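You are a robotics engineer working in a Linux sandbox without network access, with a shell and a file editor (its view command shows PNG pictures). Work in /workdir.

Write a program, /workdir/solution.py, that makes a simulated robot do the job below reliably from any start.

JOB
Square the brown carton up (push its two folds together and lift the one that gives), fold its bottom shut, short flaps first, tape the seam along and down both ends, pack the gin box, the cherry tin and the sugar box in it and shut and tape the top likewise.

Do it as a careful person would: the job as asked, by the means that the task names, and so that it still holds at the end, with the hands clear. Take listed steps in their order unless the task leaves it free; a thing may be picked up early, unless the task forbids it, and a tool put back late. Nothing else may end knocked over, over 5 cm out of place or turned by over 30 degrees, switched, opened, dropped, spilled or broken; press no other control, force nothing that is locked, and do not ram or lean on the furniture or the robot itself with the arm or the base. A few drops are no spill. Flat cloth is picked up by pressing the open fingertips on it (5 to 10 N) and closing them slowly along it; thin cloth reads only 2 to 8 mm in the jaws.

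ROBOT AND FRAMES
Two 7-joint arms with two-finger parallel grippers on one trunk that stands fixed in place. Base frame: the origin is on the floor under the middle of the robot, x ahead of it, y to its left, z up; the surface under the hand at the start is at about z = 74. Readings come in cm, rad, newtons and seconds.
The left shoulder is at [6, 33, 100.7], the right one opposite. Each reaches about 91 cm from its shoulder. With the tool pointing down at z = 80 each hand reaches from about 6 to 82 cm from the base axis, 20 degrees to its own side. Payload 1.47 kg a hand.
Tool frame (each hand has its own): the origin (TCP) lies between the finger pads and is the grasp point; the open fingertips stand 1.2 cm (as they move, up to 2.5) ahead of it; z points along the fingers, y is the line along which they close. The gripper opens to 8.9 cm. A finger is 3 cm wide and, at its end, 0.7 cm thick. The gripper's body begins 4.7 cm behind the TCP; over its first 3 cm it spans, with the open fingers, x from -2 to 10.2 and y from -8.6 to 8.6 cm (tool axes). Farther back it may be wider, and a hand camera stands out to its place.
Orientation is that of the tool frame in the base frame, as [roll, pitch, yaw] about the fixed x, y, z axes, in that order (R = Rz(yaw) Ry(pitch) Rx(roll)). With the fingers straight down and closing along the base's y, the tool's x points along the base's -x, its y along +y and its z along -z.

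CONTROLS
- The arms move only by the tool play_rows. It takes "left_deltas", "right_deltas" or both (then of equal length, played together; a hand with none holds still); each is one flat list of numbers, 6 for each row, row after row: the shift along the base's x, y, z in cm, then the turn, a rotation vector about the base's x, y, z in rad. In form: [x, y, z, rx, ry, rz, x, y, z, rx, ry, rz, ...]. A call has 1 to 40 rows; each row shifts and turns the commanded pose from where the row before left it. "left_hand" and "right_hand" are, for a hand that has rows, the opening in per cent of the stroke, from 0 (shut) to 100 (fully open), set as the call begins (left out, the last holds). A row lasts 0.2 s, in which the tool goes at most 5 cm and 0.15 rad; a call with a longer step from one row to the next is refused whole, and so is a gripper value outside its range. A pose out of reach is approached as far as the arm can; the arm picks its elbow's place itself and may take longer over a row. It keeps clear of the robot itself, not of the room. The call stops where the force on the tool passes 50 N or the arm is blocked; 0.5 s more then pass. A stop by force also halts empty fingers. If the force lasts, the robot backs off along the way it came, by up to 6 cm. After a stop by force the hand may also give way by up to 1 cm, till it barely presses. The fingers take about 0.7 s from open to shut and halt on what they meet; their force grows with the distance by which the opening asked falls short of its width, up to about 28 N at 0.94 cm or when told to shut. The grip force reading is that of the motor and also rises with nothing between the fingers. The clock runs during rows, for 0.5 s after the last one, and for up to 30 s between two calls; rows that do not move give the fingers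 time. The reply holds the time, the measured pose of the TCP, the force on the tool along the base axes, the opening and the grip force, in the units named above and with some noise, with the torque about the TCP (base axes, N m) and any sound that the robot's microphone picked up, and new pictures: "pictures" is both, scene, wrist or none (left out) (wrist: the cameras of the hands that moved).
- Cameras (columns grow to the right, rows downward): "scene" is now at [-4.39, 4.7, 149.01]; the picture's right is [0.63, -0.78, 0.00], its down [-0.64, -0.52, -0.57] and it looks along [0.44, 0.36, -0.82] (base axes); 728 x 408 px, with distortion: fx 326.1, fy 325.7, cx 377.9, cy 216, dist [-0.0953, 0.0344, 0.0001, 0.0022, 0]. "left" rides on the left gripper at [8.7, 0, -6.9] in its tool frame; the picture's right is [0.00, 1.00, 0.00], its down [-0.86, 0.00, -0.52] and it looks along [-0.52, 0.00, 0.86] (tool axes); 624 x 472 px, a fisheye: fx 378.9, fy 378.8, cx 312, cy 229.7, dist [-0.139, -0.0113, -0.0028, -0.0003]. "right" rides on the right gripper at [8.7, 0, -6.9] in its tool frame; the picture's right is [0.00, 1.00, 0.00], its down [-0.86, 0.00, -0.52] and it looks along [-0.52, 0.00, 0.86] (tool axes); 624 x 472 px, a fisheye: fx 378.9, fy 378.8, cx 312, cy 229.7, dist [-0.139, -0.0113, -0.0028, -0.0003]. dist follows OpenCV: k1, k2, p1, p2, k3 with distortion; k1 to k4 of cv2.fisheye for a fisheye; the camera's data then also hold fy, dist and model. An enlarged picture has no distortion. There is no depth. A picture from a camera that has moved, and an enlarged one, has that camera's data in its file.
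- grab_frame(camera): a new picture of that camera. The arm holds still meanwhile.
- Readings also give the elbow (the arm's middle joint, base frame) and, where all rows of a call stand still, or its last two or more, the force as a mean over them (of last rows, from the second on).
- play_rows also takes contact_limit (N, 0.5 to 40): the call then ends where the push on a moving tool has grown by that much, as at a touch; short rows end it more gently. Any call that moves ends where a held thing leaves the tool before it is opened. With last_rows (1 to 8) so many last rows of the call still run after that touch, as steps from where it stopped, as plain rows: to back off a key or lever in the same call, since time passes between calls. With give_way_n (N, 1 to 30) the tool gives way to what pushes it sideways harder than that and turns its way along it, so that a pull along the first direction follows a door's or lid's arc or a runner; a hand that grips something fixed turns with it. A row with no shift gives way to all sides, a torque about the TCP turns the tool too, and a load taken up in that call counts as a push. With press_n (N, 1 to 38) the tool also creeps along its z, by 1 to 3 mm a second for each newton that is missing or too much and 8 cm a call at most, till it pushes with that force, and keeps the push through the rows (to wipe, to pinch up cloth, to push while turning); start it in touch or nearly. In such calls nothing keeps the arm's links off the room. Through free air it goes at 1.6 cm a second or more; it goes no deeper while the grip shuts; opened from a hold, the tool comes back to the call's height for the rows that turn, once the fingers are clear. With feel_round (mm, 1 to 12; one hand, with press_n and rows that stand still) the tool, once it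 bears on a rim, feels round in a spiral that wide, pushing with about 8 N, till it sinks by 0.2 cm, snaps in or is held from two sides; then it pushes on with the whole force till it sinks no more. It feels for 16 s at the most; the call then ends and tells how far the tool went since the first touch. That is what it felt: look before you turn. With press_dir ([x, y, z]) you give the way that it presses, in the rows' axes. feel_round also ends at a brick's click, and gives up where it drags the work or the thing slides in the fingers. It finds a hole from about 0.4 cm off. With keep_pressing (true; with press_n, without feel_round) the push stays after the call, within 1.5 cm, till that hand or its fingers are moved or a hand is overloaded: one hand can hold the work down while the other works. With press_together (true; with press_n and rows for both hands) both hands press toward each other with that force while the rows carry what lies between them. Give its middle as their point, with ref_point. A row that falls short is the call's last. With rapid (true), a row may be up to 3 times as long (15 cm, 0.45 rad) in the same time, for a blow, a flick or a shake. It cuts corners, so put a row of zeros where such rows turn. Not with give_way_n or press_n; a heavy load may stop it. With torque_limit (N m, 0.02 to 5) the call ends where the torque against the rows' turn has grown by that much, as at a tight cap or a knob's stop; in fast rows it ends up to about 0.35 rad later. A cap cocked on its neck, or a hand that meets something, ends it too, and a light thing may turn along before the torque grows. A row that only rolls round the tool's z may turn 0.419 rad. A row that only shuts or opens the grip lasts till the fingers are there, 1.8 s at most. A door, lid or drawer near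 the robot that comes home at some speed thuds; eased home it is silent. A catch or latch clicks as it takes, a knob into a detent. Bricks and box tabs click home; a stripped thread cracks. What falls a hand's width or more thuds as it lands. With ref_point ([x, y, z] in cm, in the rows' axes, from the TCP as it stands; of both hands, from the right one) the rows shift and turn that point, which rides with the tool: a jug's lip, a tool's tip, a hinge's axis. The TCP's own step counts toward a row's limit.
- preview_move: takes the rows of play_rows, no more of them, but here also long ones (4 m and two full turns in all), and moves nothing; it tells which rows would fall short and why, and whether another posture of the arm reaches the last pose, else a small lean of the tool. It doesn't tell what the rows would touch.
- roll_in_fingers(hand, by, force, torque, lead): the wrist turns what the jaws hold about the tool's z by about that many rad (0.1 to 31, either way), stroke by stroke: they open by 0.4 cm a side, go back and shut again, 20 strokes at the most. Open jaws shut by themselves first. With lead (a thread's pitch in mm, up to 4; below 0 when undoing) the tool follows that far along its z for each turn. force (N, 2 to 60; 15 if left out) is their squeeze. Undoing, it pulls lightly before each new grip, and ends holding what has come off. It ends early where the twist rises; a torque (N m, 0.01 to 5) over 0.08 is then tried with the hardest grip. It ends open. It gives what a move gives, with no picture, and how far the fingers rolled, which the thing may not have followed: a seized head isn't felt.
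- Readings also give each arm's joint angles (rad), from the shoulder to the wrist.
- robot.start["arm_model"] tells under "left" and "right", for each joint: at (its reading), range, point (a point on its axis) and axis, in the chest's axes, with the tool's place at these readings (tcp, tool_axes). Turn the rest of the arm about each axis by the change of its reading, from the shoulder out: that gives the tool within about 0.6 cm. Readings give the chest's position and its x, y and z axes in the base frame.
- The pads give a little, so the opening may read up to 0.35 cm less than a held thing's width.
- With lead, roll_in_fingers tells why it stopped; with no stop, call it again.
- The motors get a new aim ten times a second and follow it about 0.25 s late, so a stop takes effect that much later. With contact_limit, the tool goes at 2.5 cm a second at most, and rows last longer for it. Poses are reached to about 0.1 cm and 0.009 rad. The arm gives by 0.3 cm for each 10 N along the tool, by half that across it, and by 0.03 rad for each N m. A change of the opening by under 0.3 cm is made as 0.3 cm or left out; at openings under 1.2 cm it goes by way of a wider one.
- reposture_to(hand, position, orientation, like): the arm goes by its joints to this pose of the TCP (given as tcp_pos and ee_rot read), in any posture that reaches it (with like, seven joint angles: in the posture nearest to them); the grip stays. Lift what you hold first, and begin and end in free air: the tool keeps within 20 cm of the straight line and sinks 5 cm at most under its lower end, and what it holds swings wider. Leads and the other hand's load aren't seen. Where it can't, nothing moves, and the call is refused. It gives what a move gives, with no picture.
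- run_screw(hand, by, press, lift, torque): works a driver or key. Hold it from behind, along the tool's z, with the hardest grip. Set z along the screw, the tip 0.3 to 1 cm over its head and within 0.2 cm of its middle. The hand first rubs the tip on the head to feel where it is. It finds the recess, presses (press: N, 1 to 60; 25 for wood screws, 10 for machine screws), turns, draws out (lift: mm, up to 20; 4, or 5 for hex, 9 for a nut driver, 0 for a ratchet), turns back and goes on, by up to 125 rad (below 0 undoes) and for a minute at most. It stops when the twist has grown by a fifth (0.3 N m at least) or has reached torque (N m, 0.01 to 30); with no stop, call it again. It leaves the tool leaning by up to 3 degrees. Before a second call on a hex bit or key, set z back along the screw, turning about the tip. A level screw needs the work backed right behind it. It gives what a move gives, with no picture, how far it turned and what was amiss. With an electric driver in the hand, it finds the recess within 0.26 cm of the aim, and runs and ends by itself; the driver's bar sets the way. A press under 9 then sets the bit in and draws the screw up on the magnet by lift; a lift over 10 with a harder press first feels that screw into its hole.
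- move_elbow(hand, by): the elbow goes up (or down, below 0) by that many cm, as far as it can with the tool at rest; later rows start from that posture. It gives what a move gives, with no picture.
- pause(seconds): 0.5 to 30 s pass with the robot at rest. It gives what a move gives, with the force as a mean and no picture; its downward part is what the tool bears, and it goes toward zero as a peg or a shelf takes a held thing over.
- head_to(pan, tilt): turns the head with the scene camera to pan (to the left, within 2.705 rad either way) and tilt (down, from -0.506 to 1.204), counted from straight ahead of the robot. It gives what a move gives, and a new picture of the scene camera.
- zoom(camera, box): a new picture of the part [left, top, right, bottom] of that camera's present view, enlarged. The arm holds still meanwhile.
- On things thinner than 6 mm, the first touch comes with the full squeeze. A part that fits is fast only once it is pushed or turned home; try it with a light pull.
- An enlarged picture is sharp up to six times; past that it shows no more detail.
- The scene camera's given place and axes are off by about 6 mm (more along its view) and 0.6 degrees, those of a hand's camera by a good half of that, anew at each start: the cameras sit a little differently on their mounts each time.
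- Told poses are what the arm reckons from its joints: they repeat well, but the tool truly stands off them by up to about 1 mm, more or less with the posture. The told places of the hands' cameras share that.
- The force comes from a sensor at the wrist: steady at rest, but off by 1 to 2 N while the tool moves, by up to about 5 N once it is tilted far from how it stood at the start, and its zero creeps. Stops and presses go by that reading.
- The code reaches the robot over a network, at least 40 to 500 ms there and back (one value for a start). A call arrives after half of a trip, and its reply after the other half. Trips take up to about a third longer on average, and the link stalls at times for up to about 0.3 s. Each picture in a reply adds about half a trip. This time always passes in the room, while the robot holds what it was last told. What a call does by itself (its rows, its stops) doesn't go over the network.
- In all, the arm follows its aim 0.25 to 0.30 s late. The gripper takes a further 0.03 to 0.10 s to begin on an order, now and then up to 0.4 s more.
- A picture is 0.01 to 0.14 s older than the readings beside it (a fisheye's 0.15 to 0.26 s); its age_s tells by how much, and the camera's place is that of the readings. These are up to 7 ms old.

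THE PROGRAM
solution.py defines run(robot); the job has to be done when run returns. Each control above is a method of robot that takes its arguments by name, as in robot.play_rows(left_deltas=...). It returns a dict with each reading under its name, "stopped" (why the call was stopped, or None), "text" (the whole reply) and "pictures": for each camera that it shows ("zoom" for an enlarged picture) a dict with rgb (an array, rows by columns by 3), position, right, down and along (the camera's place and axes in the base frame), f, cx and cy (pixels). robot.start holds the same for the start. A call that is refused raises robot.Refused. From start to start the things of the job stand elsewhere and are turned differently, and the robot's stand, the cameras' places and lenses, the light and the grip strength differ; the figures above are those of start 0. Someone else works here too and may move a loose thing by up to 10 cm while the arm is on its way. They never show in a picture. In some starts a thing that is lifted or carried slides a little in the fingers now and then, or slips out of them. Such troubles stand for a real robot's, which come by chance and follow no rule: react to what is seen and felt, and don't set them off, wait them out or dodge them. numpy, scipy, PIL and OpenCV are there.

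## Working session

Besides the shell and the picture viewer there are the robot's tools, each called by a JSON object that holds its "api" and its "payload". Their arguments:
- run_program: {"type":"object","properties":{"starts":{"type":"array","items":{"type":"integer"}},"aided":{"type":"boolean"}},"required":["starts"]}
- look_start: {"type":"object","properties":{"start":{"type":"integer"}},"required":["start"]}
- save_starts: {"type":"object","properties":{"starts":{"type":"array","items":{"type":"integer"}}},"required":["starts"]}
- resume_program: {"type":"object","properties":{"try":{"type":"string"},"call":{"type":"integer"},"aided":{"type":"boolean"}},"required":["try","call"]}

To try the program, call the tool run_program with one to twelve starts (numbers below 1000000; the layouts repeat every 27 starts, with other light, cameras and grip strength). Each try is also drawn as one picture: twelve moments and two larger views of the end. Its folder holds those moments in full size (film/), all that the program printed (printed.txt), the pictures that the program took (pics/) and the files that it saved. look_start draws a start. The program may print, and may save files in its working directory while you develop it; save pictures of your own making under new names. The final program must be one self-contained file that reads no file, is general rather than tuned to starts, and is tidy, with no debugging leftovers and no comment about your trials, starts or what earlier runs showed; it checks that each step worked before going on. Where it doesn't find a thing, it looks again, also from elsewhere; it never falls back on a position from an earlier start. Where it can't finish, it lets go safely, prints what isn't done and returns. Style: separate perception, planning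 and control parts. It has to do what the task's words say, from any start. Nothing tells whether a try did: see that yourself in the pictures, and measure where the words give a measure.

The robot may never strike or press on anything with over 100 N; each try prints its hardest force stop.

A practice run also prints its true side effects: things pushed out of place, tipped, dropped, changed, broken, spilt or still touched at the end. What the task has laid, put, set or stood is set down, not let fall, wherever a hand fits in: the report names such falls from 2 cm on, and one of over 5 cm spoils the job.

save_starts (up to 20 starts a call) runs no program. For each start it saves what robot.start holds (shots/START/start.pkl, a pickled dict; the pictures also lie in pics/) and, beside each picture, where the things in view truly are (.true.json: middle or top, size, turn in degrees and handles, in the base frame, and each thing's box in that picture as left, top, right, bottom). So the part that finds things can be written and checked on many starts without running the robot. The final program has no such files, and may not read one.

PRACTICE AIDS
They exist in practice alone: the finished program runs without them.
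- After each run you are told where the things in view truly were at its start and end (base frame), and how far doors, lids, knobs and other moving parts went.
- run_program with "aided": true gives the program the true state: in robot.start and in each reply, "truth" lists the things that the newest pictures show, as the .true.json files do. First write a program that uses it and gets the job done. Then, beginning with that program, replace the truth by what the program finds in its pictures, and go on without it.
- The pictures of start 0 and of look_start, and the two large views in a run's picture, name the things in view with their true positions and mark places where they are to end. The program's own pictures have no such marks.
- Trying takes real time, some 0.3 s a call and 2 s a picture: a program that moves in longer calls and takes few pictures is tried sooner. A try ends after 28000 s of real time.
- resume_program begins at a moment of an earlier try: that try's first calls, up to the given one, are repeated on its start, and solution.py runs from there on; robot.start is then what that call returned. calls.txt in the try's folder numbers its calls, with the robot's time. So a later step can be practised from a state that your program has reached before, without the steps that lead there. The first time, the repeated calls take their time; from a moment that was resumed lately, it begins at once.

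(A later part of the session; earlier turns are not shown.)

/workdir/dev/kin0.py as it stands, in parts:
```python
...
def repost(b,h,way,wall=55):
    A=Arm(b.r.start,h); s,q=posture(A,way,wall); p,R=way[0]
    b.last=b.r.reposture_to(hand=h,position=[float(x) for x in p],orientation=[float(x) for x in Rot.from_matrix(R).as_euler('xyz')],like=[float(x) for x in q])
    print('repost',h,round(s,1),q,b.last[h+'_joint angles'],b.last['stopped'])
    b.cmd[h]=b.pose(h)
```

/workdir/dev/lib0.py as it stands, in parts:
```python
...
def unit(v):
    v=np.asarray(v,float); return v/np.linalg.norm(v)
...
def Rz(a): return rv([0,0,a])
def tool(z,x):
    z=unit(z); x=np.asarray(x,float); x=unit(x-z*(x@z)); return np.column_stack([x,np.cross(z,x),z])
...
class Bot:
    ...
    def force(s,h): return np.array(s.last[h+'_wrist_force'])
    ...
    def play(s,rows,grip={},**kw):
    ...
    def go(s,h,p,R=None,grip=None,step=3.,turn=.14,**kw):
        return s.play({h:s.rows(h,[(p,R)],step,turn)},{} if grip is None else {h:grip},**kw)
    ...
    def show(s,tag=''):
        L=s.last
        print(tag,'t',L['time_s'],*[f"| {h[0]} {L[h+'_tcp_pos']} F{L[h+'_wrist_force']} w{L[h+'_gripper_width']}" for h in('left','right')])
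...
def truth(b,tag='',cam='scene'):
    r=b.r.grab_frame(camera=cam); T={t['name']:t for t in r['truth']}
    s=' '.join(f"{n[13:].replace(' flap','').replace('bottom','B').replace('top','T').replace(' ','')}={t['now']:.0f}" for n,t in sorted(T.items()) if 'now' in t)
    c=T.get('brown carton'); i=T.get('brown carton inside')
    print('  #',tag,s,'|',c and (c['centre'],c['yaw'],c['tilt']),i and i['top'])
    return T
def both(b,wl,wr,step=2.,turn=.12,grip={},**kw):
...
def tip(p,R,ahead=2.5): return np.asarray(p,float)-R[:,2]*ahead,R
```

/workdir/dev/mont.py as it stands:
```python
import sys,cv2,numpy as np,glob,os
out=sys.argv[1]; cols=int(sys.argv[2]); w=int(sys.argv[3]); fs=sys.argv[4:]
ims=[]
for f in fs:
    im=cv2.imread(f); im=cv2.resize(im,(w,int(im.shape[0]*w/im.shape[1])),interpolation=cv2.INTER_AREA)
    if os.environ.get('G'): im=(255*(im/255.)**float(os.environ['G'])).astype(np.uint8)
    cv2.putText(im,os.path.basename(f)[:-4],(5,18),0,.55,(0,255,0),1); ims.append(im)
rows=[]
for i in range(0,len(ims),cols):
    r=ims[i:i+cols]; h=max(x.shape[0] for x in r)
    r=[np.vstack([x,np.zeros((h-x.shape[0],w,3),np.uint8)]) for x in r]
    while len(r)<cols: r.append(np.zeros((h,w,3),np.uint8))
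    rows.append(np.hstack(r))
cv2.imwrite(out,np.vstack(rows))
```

{"api": "run_program", "payload": {"starts": [20], "aided": true}}

```text
start 20: the program ran to its end; ended at 38 s after 27 calls; force stops 0; side effects: kit carton right is still touched; kit carton back is still touched; kit carton left is still touched; picture: runs/007_start20/film.png
truly, at the start (base frame, cm): brown carton middle [56.8, 16.0, 74.2], turned -90.0 degrees; gin box middle [68.8, 40.5, 75.7], turned -85.0 degrees; brown carton inside top [52.3, 16.0, 82.3], turned -90.0 degrees; cherry tin middle [59.5, 36.7, 76.0], turned -126.0 degrees; sugar box middle [41.7, 36.4, 75.7], turned 83.0 degrees; brown carton back wall middle [56.8, 0.0, 75.1], turned to 178.0 degrees (shut 90.0, open 0.0); brown carton back bottom flap middle [47.7, 0.0, 75.1], turned to 0.0 degrees (shut 90.0, open 0.0); brown carton back top flap middle [65.9, 0.0, 75.1], turned to 0.0 degrees (shut 90.0, open 0.0); red tape gun middle [61.7, -21.8, 76.9], turned -2.0 degrees; brown carton front bottom flap middle [47.7, 16.0, 74.2], turned to 0.0 degrees (shut 90.0, open 0.0); brown carton left wall middle [56.8, 20.0, 74.8], turned to 2.0 degrees (shut 90.0, open 0.0); brown carton left bottom flap middle [48.1, 20.0, 74.8], turned to 0.0 degrees (shut 90.0, open 0.0); brown carton front top flap middle [65.9, 16.0, 74.2], turned to 0.0 degrees (shut 90.0, open 0.0); brown carton left top flap middle [65.5, 20.0, 74.8], turned to 0.0 degrees (shut 90.0, open 0.0)
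truly, at the end (base frame, cm): brown carton middle [56.9, 19.2, 75.4], turned -90.0 degrees; gin box middle [68.8, 40.5, 75.7], turned -85.0 degrees; brown carton inside top [52.5, 20.0, 83.5], turned -90.0 degrees; cherry tin middle [59.5, 36.7, 76.0], turned -126.0 degrees; sugar box middle [41.7, 36.4, 75.7], turned 83.0 degrees; brown carton left wall middle [56.9, 23.3, 75.6], turned to 2.0 degrees (shut 90.0, open 0.0); brown carton right wall middle [57.0, -0.7, 77.7], turned to 2.0 degrees (shut 90.0, open 0.0); brown carton left top flap middle [65.7, 23.3, 75.6], turned to 0.0 degrees (shut 90.0, open 0.0); brown carton left bottom flap middle [48.2, 23.2, 75.6], turned to 0.0 degrees (shut 90.0, open 0.0); brown carton right bottom flap middle [48.3, -0.7, 77.7], turned to -0.0 degrees (shut 90.0, open 0.0); brown carton right top flap middle [65.8, -0.6, 77.7], turned to -0.0 degrees (shut 90.0, open 0.0); brown carton back wall middle [57.0, 3.4, 77.9], turned to 178.0 degrees (shut 90.0, open 0.0); red tape gun middle [61.7, -21.8, 76.9], turned -2.0 degrees; brown carton front top flap middle [66.1, 19.2, 75.4], turned to 0.0 degrees (shut 90.0, open 0.0); brown carton front bottom flap middle [47.8, 19.2, 75.4], turned to 0.0 degrees (shut 90.0, open 0.0); brown carton back bottom flap middle [47.9, 3.3, 77.9], turned to 0.0 degrees (shut 90.0, open 0.0)
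truly, parts that move: brown carton back wall turns from 90 (shut) to 0 (open) degrees: 178 at the start, 178 to 178 on the way, 178 at the end; brown carton back bottom flap turns from 90 (shut) to 0 (open) degrees: 0 at the start, 0 to 0 on the way, 0 at the end; brown carton back top flap turns from 90 (shut) to 0 (open) degrees: 0 at the start, 0 to 0 on the way, 0 at the end; brown carton front bottom flap turns from 90 (shut) to 0 (open) degrees: 0 at the start, 0 to 0 on the way, 0 at the end; brown carton left wall turns from 90 (shut) to 0 (open) degrees: 2 at the start, 2 to 2 on the way, 2 at the end; brown carton left bottom flap turns from 90 (shut) to 0 (open) degrees: 0 at the start, 0 to 0 on the way, 0 at the end; brown carton front top flap turns from 90 (shut) to 0 (open) degrees: 0 at the start, 0 to 0 on the way, 0 at the end; brown carton left top flap turns from 90 (shut) to 0 (open) degrees: 0 at the start, 0 to 0 on the way, 0 at the end
 | ([56.8, 17.5, 74.2], -90.0, 0) [52.4, 17.5, 82.3]
push0 t 17.3 | l [56.8, 30.59, 76.82] F[-0.3, 0.1, 1.2] w0.0 | r [56.78, -11.74, 76.81] F[-0.2, -1.6, 0.4] w0.0
push1 t 18.3 | l [56.8, 30.65, 76.83] F[-0.6, 1.7, 1.2] w0.0 | r [56.76, -11.64, 76.81] F[0.0, -3.5, 0.2] w0.0
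push2 t 19.3 | l [56.81, 30.71, 76.83] F[-0.3, 3.1, 1.3] w0.0 | r [56.85, -11.52, 76.8] F[-0.1, -4.6, 0.3] w0.0
push3 t 20.3 | l [56.81, 30.81, 76.85] F[-0.2, 4.1, 1.0] w0.0 | r [56.85, -11.4, 76.82] F[0.0, -5.8, 0.6] w0.0
push4 t 21.3 | l [56.82, 30.92, 76.84] F[-0.2, 4.9, 0.8] w0.0 | r [56.88, -11.28, 76.78] F[-0.1, -6.8, 1.0] w0.0
push5 t 22.3 | l [56.87, 30.85, 76.95] F[-0.1, 4.0, 3.2] w0.0 | r [56.88, -11.1, 76.77] F[0.5, -6.5, 0.5] w0.0
push6 t 23.3 | l [56.89, 30.88, 76.99] F[-0.1, 4.5, 3.3] w0.0 | r [56.85, -10.95, 76.76] F[0.0, -7.6, 1.0] w0.0
push7 t 24.4 | l [56.9, 30.99, 76.99] F[-0.5, 5.3, 3.6] w0.0 | r [56.9, -10.81, 76.74] F[0.0, -8.4, 1.4] w0.0
  #  backB=0 backT=0 backwall=178 frontB=0 frontT=0 leftB=0 leftT=0 leftwall=2 | ([56.9, 18.3, 74.2], -90.0, 0) [52.4, 18.3, 82.3]
lift0 t 26.1 | l [56.9, 31.02, 76.99] F[-0.5, 5.7, 3.6] w0.0 | r [56.84, -10.74, 77.19] F[0.1, -7.5, -0.3] w0.0
lift1 t 27.5 | l [56.92, 31.03, 77.01] F[-0.5, 5.9, 3.6] w0.0 | r [56.84, -10.68, 77.69] F[0.1, -8.5, -0.4] w0.0
  #  backB=0 backT=0 backwall=178 frontB=0 frontT=0 leftB=0 leftT=0 leftwall=2 | ([56.9, 18.4, 74.4], -90.0, 1) [52.4, 18.6, 82.6]
lift2 t 29.3 | l [56.92, 31.0, 77.05] F[-0.5, 5.5, 4.1] w0.0 | r [56.82, -10.61, 78.21] F[0.0, -8.3, -0.1] w0.0
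lift3 t 30.8 | l [56.93, 31.03, 77.05] F[-0.5, 5.9, 4.1] w0.0 | r [56.88, -10.52, 78.79] F[-0.2, -8.4, -0.2] w0.0
  #  backB=0 backT=0 backwall=178 frontB=0 frontT=0 leftB=0 leftT=0 leftwall=2 | ([56.9, 18.5, 74.8], -90.0, 3) [52.5, 18.9, 82.9]
lift4 t 32.5 | l [56.97, 30.84, 77.14] F[-0.3, 3.6, 5.3] w0.0 | r [56.85, -10.19, 79.27] F[0.0, -6.7, 0.0] w0.0
lift5 t 33.9 | l [56.97, 30.87, 77.14] F[-0.4, 3.9, 5.5] w0.0 | r [56.84, -10.06, 79.75] F[-0.1, -6.8, 0.0] w0.0
  #  backB=0 backT=0 backwall=178 frontB=0 frontT=0 leftB=0 leftT=0 leftwall=2 | ([56.9, 19.0, 75.1], -90.0, 4) [52.5, 19.6, 83.2]
lift6 t 35.7 | l [56.96, 30.91, 77.13] F[-0.6, 4.4, 5.8] w0.0 | r [56.88, -9.88, 80.24] F[-0.1, -7.2, 0.0] w0.0
lift7 t 37.1 | l [56.96, 30.93, 77.14] F[-0.6, 4.7, 6.0] w0.0 | r [56.91, -9.74, 80.81] F[-0.2, -8.2, 0.2] w0.0
  #  backB=0 backT=0 backwall=178 frontB=0 frontT=0 leftB=0 leftT=0 leftwall=2 | ([56.9, 19.2, 75.4], -90.0, 6) [52.5, 20.0, 83.5]
```

```bash
cd /workdir/dev; cat > e1.py <<'E'
def run(robot):
    b=Bot(robot)
    T={t['name']:t for t in robot.start['truth']}
    c=np.array(T['brown carton']['centre']); yaw=np.radians(T['brown carton']['yaw'])
    e=np.array([np.cos(yaw),np.sin(yaw),0]); a=np.cross(Z,e)
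    L=c-e*12; L[2]=74; Rr=L+e*40
    robot.head_to(pan=0.15,tilt=0.9)
    RL=tool(-Z+e*0.1,a); RR=tool(-Z-e*0.1,a)
    repost(b,'right',[tip(Rr+e*2.5+Z*25,RR),tip(Rr,RR)])
    repost(b,'left',[tip(L-e*2.5+Z*25,RL),tip(L,RL)],52)
    both(b,[tip(L-e*1.5+Z*.15,RL)],[tip(Rr+e*1.5+Z*.15,RR)],grip={'left':0,'right':0},step=3); b.show()
    for i in range(12):
        both(b,[(b.cmd['left'][0]+e*.35,None)],[(b.cmd['right'][0]-e*.35,None)],step=.25); b.show(f'push{i}')
        if abs(b.force('right')@e)>10 and i%2: truth(b)
        if abs(b.force('right')@e)>30: break
    truth(b)
    for i in range(6):
        b.go('right',b.cmd['right'][0]-e*(.03+.03*i)+Z*.5,step=.25); b.show(f'lift{i}')
        if i%2: truth(b)
    robot.grab_frame(camera='right'); robot.grab_frame(camera='left')
E
cat lib0.py kin0.py e1.py > ../solution.py
```

```text
(no output)
```

{"api": "run_program", "payload": {"starts": [20], "aided": true}}

```text
start 20: the program ran to its end; ended at 35 s after 28 calls; force stops 0; side effects: kit carton is still touched; kit carton left is still touched; kit carton back is still touched; picture: runs/008_start20/film.png
truly, at the start (base frame, cm): brown carton middle [56.8, 16.0, 74.2], turned -90.0 degrees; gin box middle [68.8, 40.5, 75.7], turned -85.0 degrees; brown carton inside top [52.3, 16.0, 82.3], turned -90.0 degrees; cherry tin middle [59.5, 36.7, 76.0], turned -126.0 degrees; sugar box middle [41.7, 36.4, 75.7], turned 83.0 degrees; brown carton back wall middle [56.8, 0.0, 75.1], turned to 178.0 degrees (shut 90.0, open 0.0); brown carton back bottom flap middle [47.7, 0.0, 75.1], turned to 0.0 degrees (shut 90.0, open 0.0); brown carton back top flap middle [65.9, 0.0, 75.1], turned to 0.0 degrees (shut 90.0, open 0.0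); red tape gun middle [61.7, -21.8, 76.9], turned -2.0 degrees; brown carton front bottom flap middle [47.7, 16.0, 74.2], turned to 0.0 degrees (shut 90.0, open 0.0); brown carton left wall middle [56.8, 20.0, 74.8], turned to 2.0 degrees (shut 90.0, open 0.0); brown carton left bottom flap middle [48.1, 20.0, 74.8], turned to 0.0 degrees (shut 90.0, open 0.0); brown carton front top flap middle [65.9, 16.0, 74.2], turned to 0.0 degrees (shut 90.0, open 0.0); brown carton left top flap middle [65.5, 20.0, 74.8], turned to 0.0 degrees (shut 90.0, open 0.0)
truly, at the end (base frame, cm): brown carton middle [57.2, 16.4, 74.2], turned -89.0 degrees; gin box middle [68.8, 40.5, 75.7], turned -85.0 degrees; brown carton inside top [52.7, 16.4, 82.3], turned -89.0 degrees; cherry tin middle [59.5, 36.7, 76.0], turned -126.0 degrees; sugar box middle [41.7, 36.4, 75.7], turned 83.0 degrees; brown carton left wall middle [57.1, 20.7, 76.4], turned to 13.0 degrees (shut 90.0, open 0.0); brown carton right wall middle [57.3, -3.4, 76.0], turned to 13.0 degrees (shut 90.0, open 0.0); red tape gun middle [61.7, -21.8, 76.9], turned -2.0 degrees; brown carton left bottom flap middle [48.4, 20.6, 76.3], turned to 0.0 degrees (shut 90.0, open 0.0); brown carton left top flap middle [65.9, 20.7, 76.3], turned to 0.0 degrees (shut 90.0, open 0.0); brown carton right bottom flap middle [48.6, -3.5, 76.0], turned to -0.0 degrees (shut 90.0, open 0.0); brown carton right top flap middle [66.1, -3.3, 76.0], turned to -0.0 degrees (shut 90.0, open 0.0); brown carton back wall middle [57.3, 0.8, 78.2], turned to 167.0 degrees (shut 90.0, open 0.0); brown carton front bottom flap middle [48.0, 16.3, 74.2], turned to 0.0 degrees (shut 90.0, open 0.0); brown carton front top flap middle [66.3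, 16.5, 74.2], turned to 0.0 degrees (shut 90.0, open 0.0); brown carton back bottom flap middle [48.2, 0.7, 78.2], turned to 0.0 degrees (shut 90.0, open 0.0)
truly, parts that move: brown carton back wall turns from 90 (shut) to 0 (open) degrees: 178 at the start, 167 to 178 on the way, 167 at the end; brown carton back bottom flap turns from 90 (shut) to 0 (open) degrees: 0 at the start, 0 to 0 on the way, 0 at the end; brown carton back top flap turns from 90 (shut) to 0 (open) degrees: 0 at the start, 0 to 0 on the way, 0 at the end; brown carton front bottom flap turns from 90 (shut) to 0 (open) degrees: 0 at the start, 0 to 0 on the way, 0 at the end; brown carton left wall turns from 90 (shut) to 0 (open) degrees: 2 at the start, 2 to 13 on the way, 13 at the end; brown carton left bottom flap turns from 90 (shut) to 0 (open) degrees: 0 at the start, 0 to 0 on the way, 0 at the end; brown carton front top flap turns from 90 (shut) to 0 (open) degrees: 0 at the start, 0 to 0 on the way, 0 at the end; brown carton left top flap turns from 90 (shut) to 0 (open) degrees: 0 at the start, 0 to 0 on the way, 0 at the end
, 0.4] w0.0 | r [56.79, -13.13, 76.64] F[-0.2, -2.3, 0.6] w0.0
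push2 t 16.0 | l [56.81, 29.05, 76.63] F[-0.3, 6.2, 0.5] w0.0 | r [56.85, -13.11, 76.64] F[0.1, -6.5, 0.9] w0.0
push3 t 17.3 | l [56.82, 29.01, 76.66] F[-1.0, 10.0, 0.9] w0.0 | r [56.87, -13.09, 76.64] F[-0.6, -11.0, 1.8] w0.0
  #  backB=0 backT=0 backwall=178 frontB=0 frontT=0 leftB=0 leftT=0 leftwall=2 | ([56.9, 16.3, 74.2], -90.0, 0) [52.4, 16.3, 82.4]
push4 t 18.8 | l [56.81, 29.02, 76.7] F[-1.4, 15.0, 1.6] w0.0 | r [57.01, -13.07, 76.65] F[-1.0, -14.6, 3.0] w0.0
push5 t 20.0 | l [56.88, 29.01, 76.74] F[-1.0, 18.8, 1.9] w0.0 | r [57.04, -13.07, 76.63] F[-0.8, -18.8, 3.4] w0.0
  #  backB=0 backT=0 backwall=178 frontB=0 frontT=0 leftB=0 leftT=0 leftwall=2 | ([57.0, 16.3, 74.2], -90.0, 0) [52.5, 16.3, 82.4]
push6 t 21.6 | l [56.9, 28.97, 76.73] F[-1.4, 21.9, 2.4] w0.0 | r [57.07, -13.03, 76.63] F[-1.3, -22.8, 4.6] w0.0
push7 t 22.8 | l [56.88, 28.91, 76.73] F[-1.1, 26.2, 3.0] w0.0 | r [57.11, -13.01, 76.63] F[-1.8, -27.3, 5.2] w0.0
  #  backB=0 backT=0 backwall=178 frontB=0 frontT=0 leftB=0 leftT=0 leftwall=2 | ([57.0, 16.3, 74.2], -90.0, 0) [52.5, 16.3, 82.4]
push8 t 24.6 | l [56.92, 28.88, 76.82] F[-0.8, 30.8, 3.3] w0.0 | r [57.26, -13.02, 76.59] F[-1.6, -30.9, 5.6] w0.0
  #  backB=0 backT=0 backwall=178 frontB=0 frontT=0 leftB=0 leftT=0 leftwall=2 | ([57.1, 16.4, 74.2], -90.0, 0) [52.6, 16.3, 82.4]
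lift0 t 26.4 | l [56.95, 28.88, 76.73] F[-1.0, 31.1, 2.3] w0.0 | r [57.15, -12.99, 76.77] F[0.1, -30.8, 0.3] w0.0
lift1 t 27.8 | l [56.96, 28.88, 76.73] F[-1.0, 30.9, 2.6] w0.0 | r [57.23, -12.94, 77.32] F[-0.3, -31.4, 1.4] w0.0
  #  backB=0 backT=0 backwall=176 frontB=0 frontT=0 leftB=0 leftT=0 leftwall=4 rightB=-0 | ([57.1, 16.4, 74.2], -90.0, 0) [52.6, 16.3, 82.3]
lift2 t 29.5 | l [56.97, 28.88, 76.74] F[-0.9, 30.9, 2.8] w0.0 | r [57.21, -12.88, 77.95] F[-0.6, -32.3, 2.2] w0.0
lift3 t 31.0 | l [56.97, 28.89, 76.74] F[-0.9, 30.9, 2.7] w0.0 | r [57.25, -12.82, 78.46] F[-0.7, -32.4, 2.9] w0.0
  #  backB=0 backT=0 backwall=172 frontB=0 frontT=0 leftB=0 leftT=0 leftwall=8 rightB=-0 | ([57.1, 16.4, 74.2], -90.0, 0) [52.6, 16.3, 82.3]
lift4 t 32.8 | l [56.97, 28.91, 76.75] F[-0.9, 31.3, 2.7] w0.0 | r [57.32, -12.68, 79.07] F[-0.7, -33.4, 4.3] w0.0
lift5 t 34.1 | l [56.97, 28.92, 76.75] F[-0.9, 31.6, 2.8] w0.0 | r [57.36, -12.55, 79.66] F[-1.1, -34.0, 5.4] w0.0
  #  backB=0 backT=0 backwall=167 frontB=0 frontT=0 leftB=0 leftT=0 leftwall=13 rightB=-0 | ([57.1, 16.4, 74.2], -89.0, 0) [52.7, 16.4, 82.3]
```

```bash
cd /workdir/dev; cat > e1.py <<'E'
def run(robot):
    b=Bot(robot)
    e=np.array([0,-1.,0]); a=np.cross(Z,e)
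    # relax
    both(b,[(b.cmd['left'][0]-e*1.6,None)],[(b.cmd['right'][0]+e*1.6,None)],step=.4); b.show('relax')
    truth(b)
    p0=b.cmd['right'][0].copy(); f0=np.radians(13)
    pl,Rl=b.cmd['left']; tl=pl+Rl[:,2]*2.5
    for deg in(20,30,40,50,60,70):
        f=np.radians(deg)
        R=tool(-Z+e*np.tan(np.radians(max(6,deg-48))),a)
        both(b,[tip(tl,R)],[(p0+16*(e*(np.cos(f)-np.cos(f0))+Z*(np.sin(f)-np.sin(f0))),None)],step=.6); b.show(deg); truth(b)
    for k in range(5):
        b.go('right',b.cmd['right'][0]+e*.6,step=.3); b.show('rel'); truth(b)
    b.go('right',b.cmd['right'][0]+e*8+Z*2,step=1); truth(b)
    robot.pause(seconds=10); truth(b)
E
cat lib0.py kin0.py e1.py > ../solution.py
```

```text
(no output)
```

{"api": "resume_program", "payload": {"try": "runs/008_start20", "call": 28, "aided": true}}

```text
start 20: the program ran to its end; ended at 73 s after 28 calls; force stops 0; side effects: kit cherries is still touched; picture: runs/009_start20/film.png
truly, at the start (base frame, cm): brown carton middle [56.8, 16.0, 74.2], turned -90.0 degrees; gin box middle [68.8, 40.5, 75.7], turned -85.0 degrees; brown carton inside top [52.3, 16.0, 82.3], turned -90.0 degrees; cherry tin middle [59.5, 36.7, 76.0], turned -126.0 degrees; sugar box middle [41.7, 36.4, 75.7], turned 83.0 degrees; brown carton back wall middle [56.8, 0.0, 75.1], turned to 178.0 degrees (shut 90.0, open 0.0); brown carton back bottom flap middle [47.7, 0.0, 75.1], turned to 0.0 degrees (shut 90.0, open 0.0); brown carton back top flap middle [65.9, 0.0, 75.1], turned to 0.0 degrees (shut 90.0, open 0.0); red tape gun middle [61.7, -21.8, 76.9], turned -2.0 degrees; brown carton front bottom flap middle [47.7, 16.0, 74.2], turned to 0.0 degrees (shut 90.0, open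 0.0); brown carton left wall middle [56.8, 20.0, 74.8], turned to 2.0 degrees (shut 90.0, open 0.0); brown carton left bottom flap middle [48.1, 20.0, 74.8], turned to 0.0 degrees (shut 90.0, open 0.0); brown carton front top flap middle [65.9, 16.0, 74.2], turned to 0.0 degrees (shut 90.0, open 0.0); brown carton left top flap middle [65.5, 20.0, 74.8], turned to 0.0 degrees (shut 90.0, open 0.0)
truly, at the end (base frame, cm): brown carton middle [56.8, 15.1, 74.2], turned -90.0 degrees; gin box middle [68.8, 40.5, 75.7], turned -85.0 degrees; brown carton inside top [52.4, 15.1, 82.3], turned -90.0 degrees; cherry tin middle [59.5, 36.7, 76.0], turned -125.0 degrees; sugar box middle [41.7, 36.4, 75.7], turned 83.0 degrees; brown carton left wall middle [56.8, 19.8, 77.8], turned to 24.0 degrees (shut 90.0, open 0.0); brown carton left bottom flap middle [48.1, 19.9, 77.8], turned to 0.0 degrees (shut 90.0, open 0.0); brown carton left top flap middle [65.6, 19.8, 77.8], turned to 0.0 degrees (shut 90.0, open 0.0); brown carton front bottom flap middle [47.7, 15.1, 74.2], turned to 0.0 degrees (shut 90.0, open 0.0); brown carton front top flap middle [66.0, 15.0, 74.2], turned to 0.0 degrees (shut 90.0, open 0.0); brown carton back wall middle [56.8, 0.4, 81.1], turned to 156.0 degrees (shut 90.0, open 0.0); brown carton right wall middle [56.8, -4.3, 77.5], turned to 24.0 degrees (shut 90.0, open 0.0); brown carton right top flap middle [65.5, -4.4, 77.4], turned to -0.0 degrees (shut 90.0, open 0.0); brown carton right bottom flap middle [48.0, -4.3, 77.4], turned to -0.0 degrees (shut 90.0, open 0.0); brown carton back top flap middle [65.9, 0.4, 81.1], turned to 0.0 degrees (shut 90.0, open 0.0); brown carton back bottom flap middle [47.6, 0.5, 81.1], turned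 to 0.0 degrees (shut 90.0, open 0.0)
truly, parts that move: brown carton back wall turns from 90 (shut) to 0 (open) degrees: 178 at the start, 101.6 to 178 on the way, 156 at the end; brown carton back bottom flap turns from 90 (shut) to 0 (open) degrees: 0 at the start, 0 to 0 on the way, 0 at the end; brown carton back top flap turns from 90 (shut) to 0 (open) degrees: 0 at the start, 0 to 0 on the way, 0 at the end; brown carton front bottom flap turns from 90 (shut) to 0 (open) degrees: 0 at the start, 0 to 0 on the way, 0 at the end; brown carton left wall turns from 90 (shut) to 0 (open) degrees: 2 at the start, 2 to 78.4 on the way, 24 at the end; brown carton left bottom flap turns from 90 (shut) to 0 (open) degrees: 0 at the start, 0 to 0 on the way, 0 at the end; brown carton front top flap turns from 90 (shut) to 0 (open) degrees: 0 at the start, 0 to 0 on the way, 0 at the end; brown carton left top flap turns from 90 (shut) to 0 (open) degrees: 0 at the start, 0 to 0 on the way, 0 at the end
kB=0 backT=0 backwall=136 frontB=0 frontT=0 leftB=0 leftT=0 leftwall=44 rightB=-0 | ([57.0, 16.2, 74.2], -90.0, 0) [52.5, 16.1, 82.3]
50 t 45.6 | l [56.91, 29.13, 76.84] F[-0.1, 12.7, 2.8] w0.0 | r [57.11, -6.68, 88.94] F[0.2, -9.1, 8.0] w0.0
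  #  backB=0 backT=0 backwall=125 frontB=0 frontT=0 leftB=0 leftT=0 leftwall=55 rightB=-0 | ([57.0, 15.9, 74.2], -90.0, 0) [52.6, 15.9, 82.3]
60 t 48.0 | l [56.9, 29.04, 76.83] F[-1.5, 8.6, 2.4] w0.0 | r [57.07, -4.13, 90.58] F[0.1, -5.9, 7.7] w0.0
  #  backB=0 backT=0 backwall=113 frontB=0 frontT=0 leftB=0 leftT=0 leftwall=67 rightB=-0 rightwall=67 | ([57.0, 15.5, 74.2], -90.0, 0) [52.5, 15.5, 82.3]
70 t 50.3 | l [56.91, 29.06, 76.63] F[-0.8, 3.1, 1.2] w0.0 | r [56.91, -1.53, 91.5] F[0.8, -4.3, 4.0] w0.0
  #  backB=0 backT=0 backwall=102 frontB=0 frontT=0 leftB=0 leftT=0 leftwall=78 rightB=-0 rightwall=78 | ([56.9, 15.1, 74.2], -90.0, 0) [52.5, 15.1, 82.3]
rel t 52.0 | l [56.91, 29.01, 76.63] F[-0.2, 2.3, 1.2] w0.0 | r [56.84, -1.93, 91.45] F[0.3, -2.2, 3.2] w0.0
  #  backB=0 backT=0 backwall=103 frontB=0 frontT=0 leftB=0 leftT=0 leftwall=77 rightB=-0 | ([56.9, 15.1, 74.2], -90.0, 0) [52.4, 15.1, 82.3]
rel t 53.6 | l [56.92, 28.95, 76.65] F[0.3, 1.7, 1.6] w0.0 | r [56.84, -2.58, 91.29] F[0.5, -1.9, 2.2] w0.0
  #  backB=0 backT=0 backwall=105 frontB=0 frontT=0 leftB=0 leftT=0 leftwall=75 rightB=-0 rightwall=75 | ([56.9, 15.1, 74.2], -90.0, 0) [52.4, 15.1, 82.3]
rel t 55.4 | l [56.87, 28.87, 76.65] F[0.7, 1.0, 2.8] w0.0 | r [56.76, -3.18, 91.15] F[-0.3, -1.3, 0.1] w0.0
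  #  backB=0 backT=0 backwall=108 frontB=0 frontT=0 leftB=0 leftT=0 leftwall=72 rightB=-0 rightwall=72 | ([56.8, 15.0, 74.2], -90.0, 0) [52.4, 15.1, 82.4]
rel t 57.0 | l [56.82, 28.83, 76.6] F[0.3, 0.4, 2.7] w0.0 | r [56.85, -3.74, 91.17] F[-0.2, -1.1, 0.0] w0.0
  #  backB=0 backT=0 backwall=110 frontB=0 frontT=0 leftB=0 leftT=0 leftwall=70 rightB=-0 rightwall=70 | ([56.9, 15.0, 74.3], -90.0, 1) [52.4, 15.1, 82.5]
rel t 58.6 | l [56.82, 28.82, 76.57] F[-0.4, 0.2, 3.7] w0.0 | r [56.82, -4.35, 91.21] F[-0.3, -1.0, -0.1] w0.0
  #  backB=0 backT=0 backwall=113 frontB=0 frontT=0 leftB=0 leftT=0 leftwall=67 rightB=-0 rightwall=67 | ([56.8, 15.0, 74.4], -90.0, 1) [52.4, 15.2, 82.6]
  #  backB=0 backT=0 backwall=156 frontB=0 frontT=0 leftB=0 leftT=0 leftwall=24 rightB=-0 | ([56.8, 15.1, 74.2], -90.0, 0) [52.4, 15.1, 82.3]
  #  backB=0 backT=0 backwall=156 frontB=0 frontT=0 leftB=0 leftT=0 leftwall=24 rightB=-0 | ([56.8, 15.1, 74.2], -90.0, 0) [52.4, 15.1, 82.3]
```

```bash
cd /workdir/dev
cat >> kin0.py <<'E'
ROLLER=np.array([23.16,-3.28,0.3])
def gun_frame(travel,lean):
    t=unit(travel); w=np.cross(Z,t); l=np.radians(lean); u=-Z*np.cos(l)-t*np.sin(l)
    return np.column_stack([u,np.cross(w,u),w])
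E
cat > e1.py <<'E'
def run(robot):
    b=Bot(robot)
    T={t['name']:t for t in robot.start['truth']}
    g=T['red tape gun']; H=np.array(g['handles'][0]); G=Rz(np.radians(g['yaw']))
    robot.head_to(pan=0.0,tilt=0.9)
    gam=np.radians(20)
    Rg=tool([np.sin(gam),0,-np.cos(gam)],[-1,0,0]); pg=np.array([4.5,0,-.1])
    def hand(roller,F): return np.asarray(roller)+F@(pg-ROLLER),F@Rg
    P,R=H+G@pg,G@Rg
    F=gun_frame([-1,0,0],20)
    way=[(P+Z*15,R),(P,R),(P+Z*15,R),hand([66,3,85],F),hand([66,3,76.5],F),hand([48,3,76.5],F)]
    repost(b,'right',way)
    b.go('right',P,R,grip=55); robot.pause(seconds=1)
    b.go('right',P,R,grip=0); b.play({'right':[np.zeros(6)]*3},pictures='wrist'); b.show('grip'); print(b.last['right_ft_torque'],b.last['right_gripper_force'])
    b.go('right',P+Z*3,R,step=.5);b.go('right',P+Z*15,R); b.play({'right':[np.zeros(6)]*3},pictures='wrist'); b.show('lift'); print(b.last['right_ft_torque'],b.last['right_ee_rot'])
    print([t for t in b.last['truth'] if 'gun' in t['name']])
    RL=tool(-Z,[1,0,0])
    repost(b,'left',[tip([57,20,95],RL,1.2),tip([57,20,75],RL,1.2)],52)
    b.go('left',*tip([57,20,76],RL,1.2)); b.go('left',*tip([57,20,74],RL,1.2),contact_limit=10,step=.3); b.show('hold')
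    b.go('right',*hand([66,3,80],F)); b.play({'right':[np.zeros(6)]*3},pictures='both'); b.show('pose'); print(b.last['right_ft_torque'],b.last['right_joint angles'])
    print([t for t in b.last['truth'] if 'gun' in t['name']])
E
cat lib0.py kin0.py e1.py > ../solution.py
```

```text
(no output)
```

{"api": "run_program", "payload": {"starts": [20], "aided": true}}

```text
start 20: the program ran to its end; ended at 32 s after 14 calls; force stops 0; side effects: kit carton left is still touched; kit taper is still touched; picture: runs/010_start20/film.png
truly, at the start (base frame, cm): brown carton middle [56.8, 16.0, 74.2], turned -90.0 degrees; gin box middle [68.8, 40.5, 75.7], turned -85.0 degrees; brown carton inside top [52.3, 16.0, 82.3], turned -90.0 degrees; cherry tin middle [59.5, 36.7, 76.0], turned -126.0 degrees; sugar box middle [41.7, 36.4, 75.7], turned 83.0 degrees; brown carton back wall middle [56.8, 0.0, 75.1], turned to 178.0 degrees (shut 90.0, open 0.0); brown carton back bottom flap middle [47.7, 0.0, 75.1], turned to 0.0 degrees (shut 90.0, open 0.0); brown carton back top flap middle [65.9, 0.0, 75.1], turned to 0.0 degrees (shut 90.0, open 0.0); red tape gun middle [61.7, -21.8, 76.9], turned -2.0 degrees; brown carton front bottom flap middle [47.7, 16.0, 74.2], turned to 0.0 degrees (shut 90.0, open 0.0); brown carton left wall middle [56.8, 20.0, 74.8], turned to 2.0 degrees (shut 90.0, open 0.0); brown carton left bottom flap middle [48.1, 20.0, 74.8], turned to 0.0 degrees (shut 90.0, open 0.0); brown carton front top flap middle [65.9, 16.0, 74.2], turned to 0.0 degrees (shut 90.0, open 0.0); brown carton left top flap middle [65.5, 20.0, 74.8], turned to 0.0 degrees (shut 90.0, open 0.0)
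truly, at the end (base frame, cm): brown carton middle [56.9, 16.0, 74.2], turned -90.0 degrees; gin box middle [68.8, 40.5, 75.7], turned -85.0 degrees; brown carton inside top [52.4, 16.0, 82.3], turned -90.0 degrees; cherry tin middle [59.5, 36.7, 76.0], turned -126.0 degrees; sugar box middle [41.7, 36.4, 75.7], turned 83.0 degrees; brown carton left wall middle [56.9, 20.0, 74.8], turned to 2.0 degrees (shut 90.0, open 0.0); red tape gun middle [66.1, 3.9, 94.4], turned 30.0 degrees; brown carton left top flap middle [65.6, 20.0, 74.8], turned to 0.0 degrees (shut 90.0, open 0.0); brown carton left bottom flap middle [48.1, 20.0, 74.8], turned to 0.0 degrees (shut 90.0, open 0.0); brown carton front top flap middle [66.0, 16.0, 74.2], turned to 0.0 degrees (shut 90.0, open 0.0); brown carton front bottom flap middle [47.7, 16.0, 74.2], turned to 0.0 degrees (shut 90.0, open 0.0); brown carton back wall middle [56.9, 0.0, 75.1], turned to 178.0 degrees (shut 90.0, open 0.0); brown carton back top flap middle [66.0, 0.0, 75.1], turned to 0.0 degrees (shut 90.0, open 0.0); brown carton back bottom flap middle [47.7, 0.0, 75.1], turned to 0.0 degrees (shut 90.0, open 0.0); leaflet middle [96.2, 8.0, 87.3], turned -90.0 degrees
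truly, parts that move: brown carton back wall turns from 90 (shut) to 0 (open) degrees: 178 at the start, 178 to 178 on the way, 178 at the end; brown carton back bottom flap turns from 90 (shut) to 0 (open) degrees: 0 at the start, 0 to 0 on the way, 0 at the end; brown carton back top flap turns from 90 (shut) to 0 (open) degrees: 0 at the start, 0 to 0 on the way, 0 at the end; brown carton front bottom flap turns from 90 (shut) to 0 (open) degrees: 0 at the start, 0 to 0 on the way, 0 at the end; brown carton left wall turns from 90 (shut) to 0 (open) degrees: 2 at the start, 2 to 2 on the way, 2 at the end; brown carton left bottom flap turns from 90 (shut) to 0 (open) degrees: 0 at the start, 0 to 0 on the way, 0 at the end; brown carton front top flap turns from 90 (shut) to 0 (open) degrees: 0 at the start, 0 to 0 on the way, 0 at the end; brown carton left top flap turns from 90 (shut) to 0 (open) degrees: 0 at the start, 0 to 0 on the way, 0 at the end
repost right 15.0 [-0.94  0.04  1.15  2.29 -0.25  0.51 -2.71] [-0.883, 0.042, 1.091, 2.288, -0.234, 0.508, -2.719] None
grip t 11.1 | l [39.58, 41.11, 108.33] F[-0.2, 0.0, 0.2] w8.89 | r [56.76, -23.38, 76.88] F[0.5, 0.5, 1.7] w2.21
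[0.03, 0.04, 0.05] 22.7
lift t 17.0 | l [39.59, 41.11, 108.33] F[-0.4, -0.2, 0.5] w8.89 | r [56.81, -23.36, 91.83] F[0.2, -0.4, -4.6] w2.21
[-0.01, 0.34, 0.02] [-3.134, 0.354, 3.108]
[{'name': 'red tape gun', 'centre': [62.0, -21.8, 91.2], 'size': [30.7, 12.5, 5.8], 'yaw': -2.0, 'tilt': 11, 'foot_top_z': [85.4, 96.9], 'handles': [[52.8, -23.2, 92.9]]}]
repost left 16.2 [ 0.27  0.19 -0.02  1.82  0.    1.13  0.25] [0.23, 0.195, 0.024, 1.812, -0.009, 1.138, 0.253] None
STOP stopped in row 7 (left hand): the force on the tool changed by as much as was asked; the comman
hold t 25.5 | l [57.14, 19.8, 76.21] F[-0.1, 0.7, 1.7] w8.92 | r [56.75, -23.41, 91.84] F[0.4, -0.1, -4.2] w2.21
pose t 31.3 | l [57.11, 19.79, 76.21] F[-0.3, 0.2, 2.5] w8.97 | r [62.71, 3.26, 98.65] F[0.4, -1.2, -3.5] w2.21
[-0.05, 0.26, 0.05] [-0.613, 0.932, 1.276, 1.822, 0.625, 0.428, -2.138]
[{'name': 'red tape gun', 'centre': [66.1, 3.9, 94.4], 'size': [30.7, 12.5, 5.8], 'yaw': 30.0, 'tilt': 100, 'foot_top_z': [77.6, 111.2], 'handles': [[61.3, 2.1, 102.4]]}]
```

```bash
cd /workdir; d=$(ls -d runs/* | tail -1); tail -1 $d/calls.txt; G=0.8 python3 dev/mont.py pics/a.png 2 600 $(ls $d/pics/*.png | grep -v 000_ | tail -4)
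```

```text
14 31.3 s play_rows
```

View /workdir/pics/a.png

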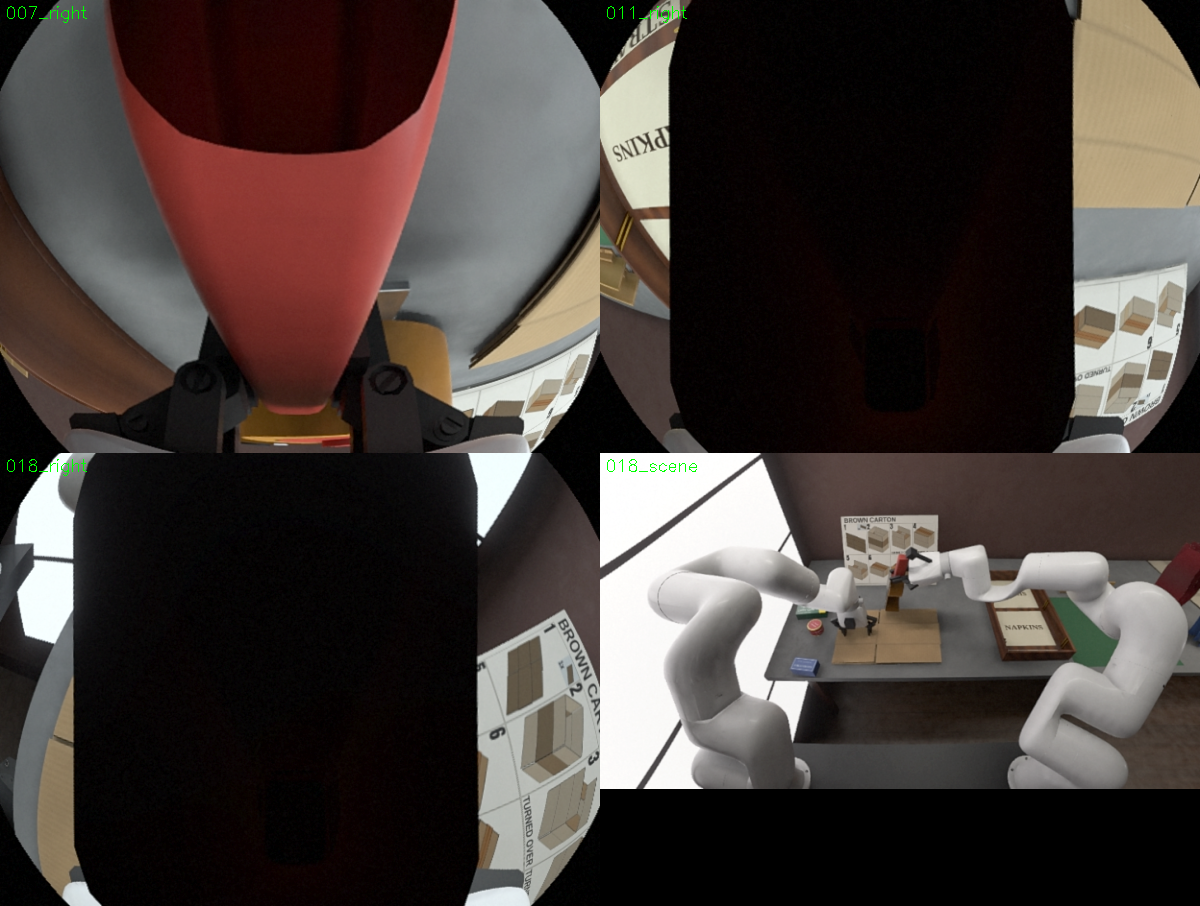

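```bash
cd /workdir/dev; cat > e1.py <<'E'
def gun(b,tag=''):
    r=b.r.grab_frame(camera='scene'); b.last=r if 'right_tcp_pos' in r else b.last
    t=[t for t in r['truth'] if 'gun' in t['name']]
    if not t: print(tag,'no gun'); return None
    t=t[0]; print('  g',tag,t['centre'],t['yaw'],t['tilt'],t['handles'],b.last['right_ft_torque'],b.last['right_gripper_width'],b.last['right_gripper_force']); return t
def run(robot):
    b=Bot(robot)
    robot.head_to(pan=-0.2,tilt=0.9)
    g=gun(b)
    first=True
    for gam,u,w in((0,5.2,-.2),(25,5.0,-.3),(45,4.5,-.2),(60,4.0,0)):
        H=np.array(g['handles'][0]); G=Rz(np.radians(g['yaw']))
        gam=np.radians(gam)
        Rg=tool([np.sin(gam),0,-np.cos(gam)],[1,0,1]); pg=np.array([u,0,w])
        P,R=H+G@pg,G@Rg
        if first: repost(b,'right',[(P+Z*15,R),(P,R)]); first=False
        b.go('right',P+Z*10,R,grip=55); b.go('right',P+Z*3,R); b.go('right',P,R,contact_limit=5,step=.4); b.show(f'at {gam}')
        b.play({'right':[np.zeros(6)]*6},{'right':0}); P=b.cmd['right'][0]
        b.go('right',P+Z*3,R,step=.3); gun(b,'up'); robot.pause(seconds=5); gun(b,'5s'); robot.grab_frame(camera='right')
        b.go('right',P,R,step=.3); gun(b,'down')
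        b.play({'right':[np.zeros(6)]*4},{'right':55}); b.go('right',P+Z*10,R); g=gun(b,'rel') or g
E
cat lib0.py kin0.py e1.py > ../solution.py
```

```text
(no output)
```

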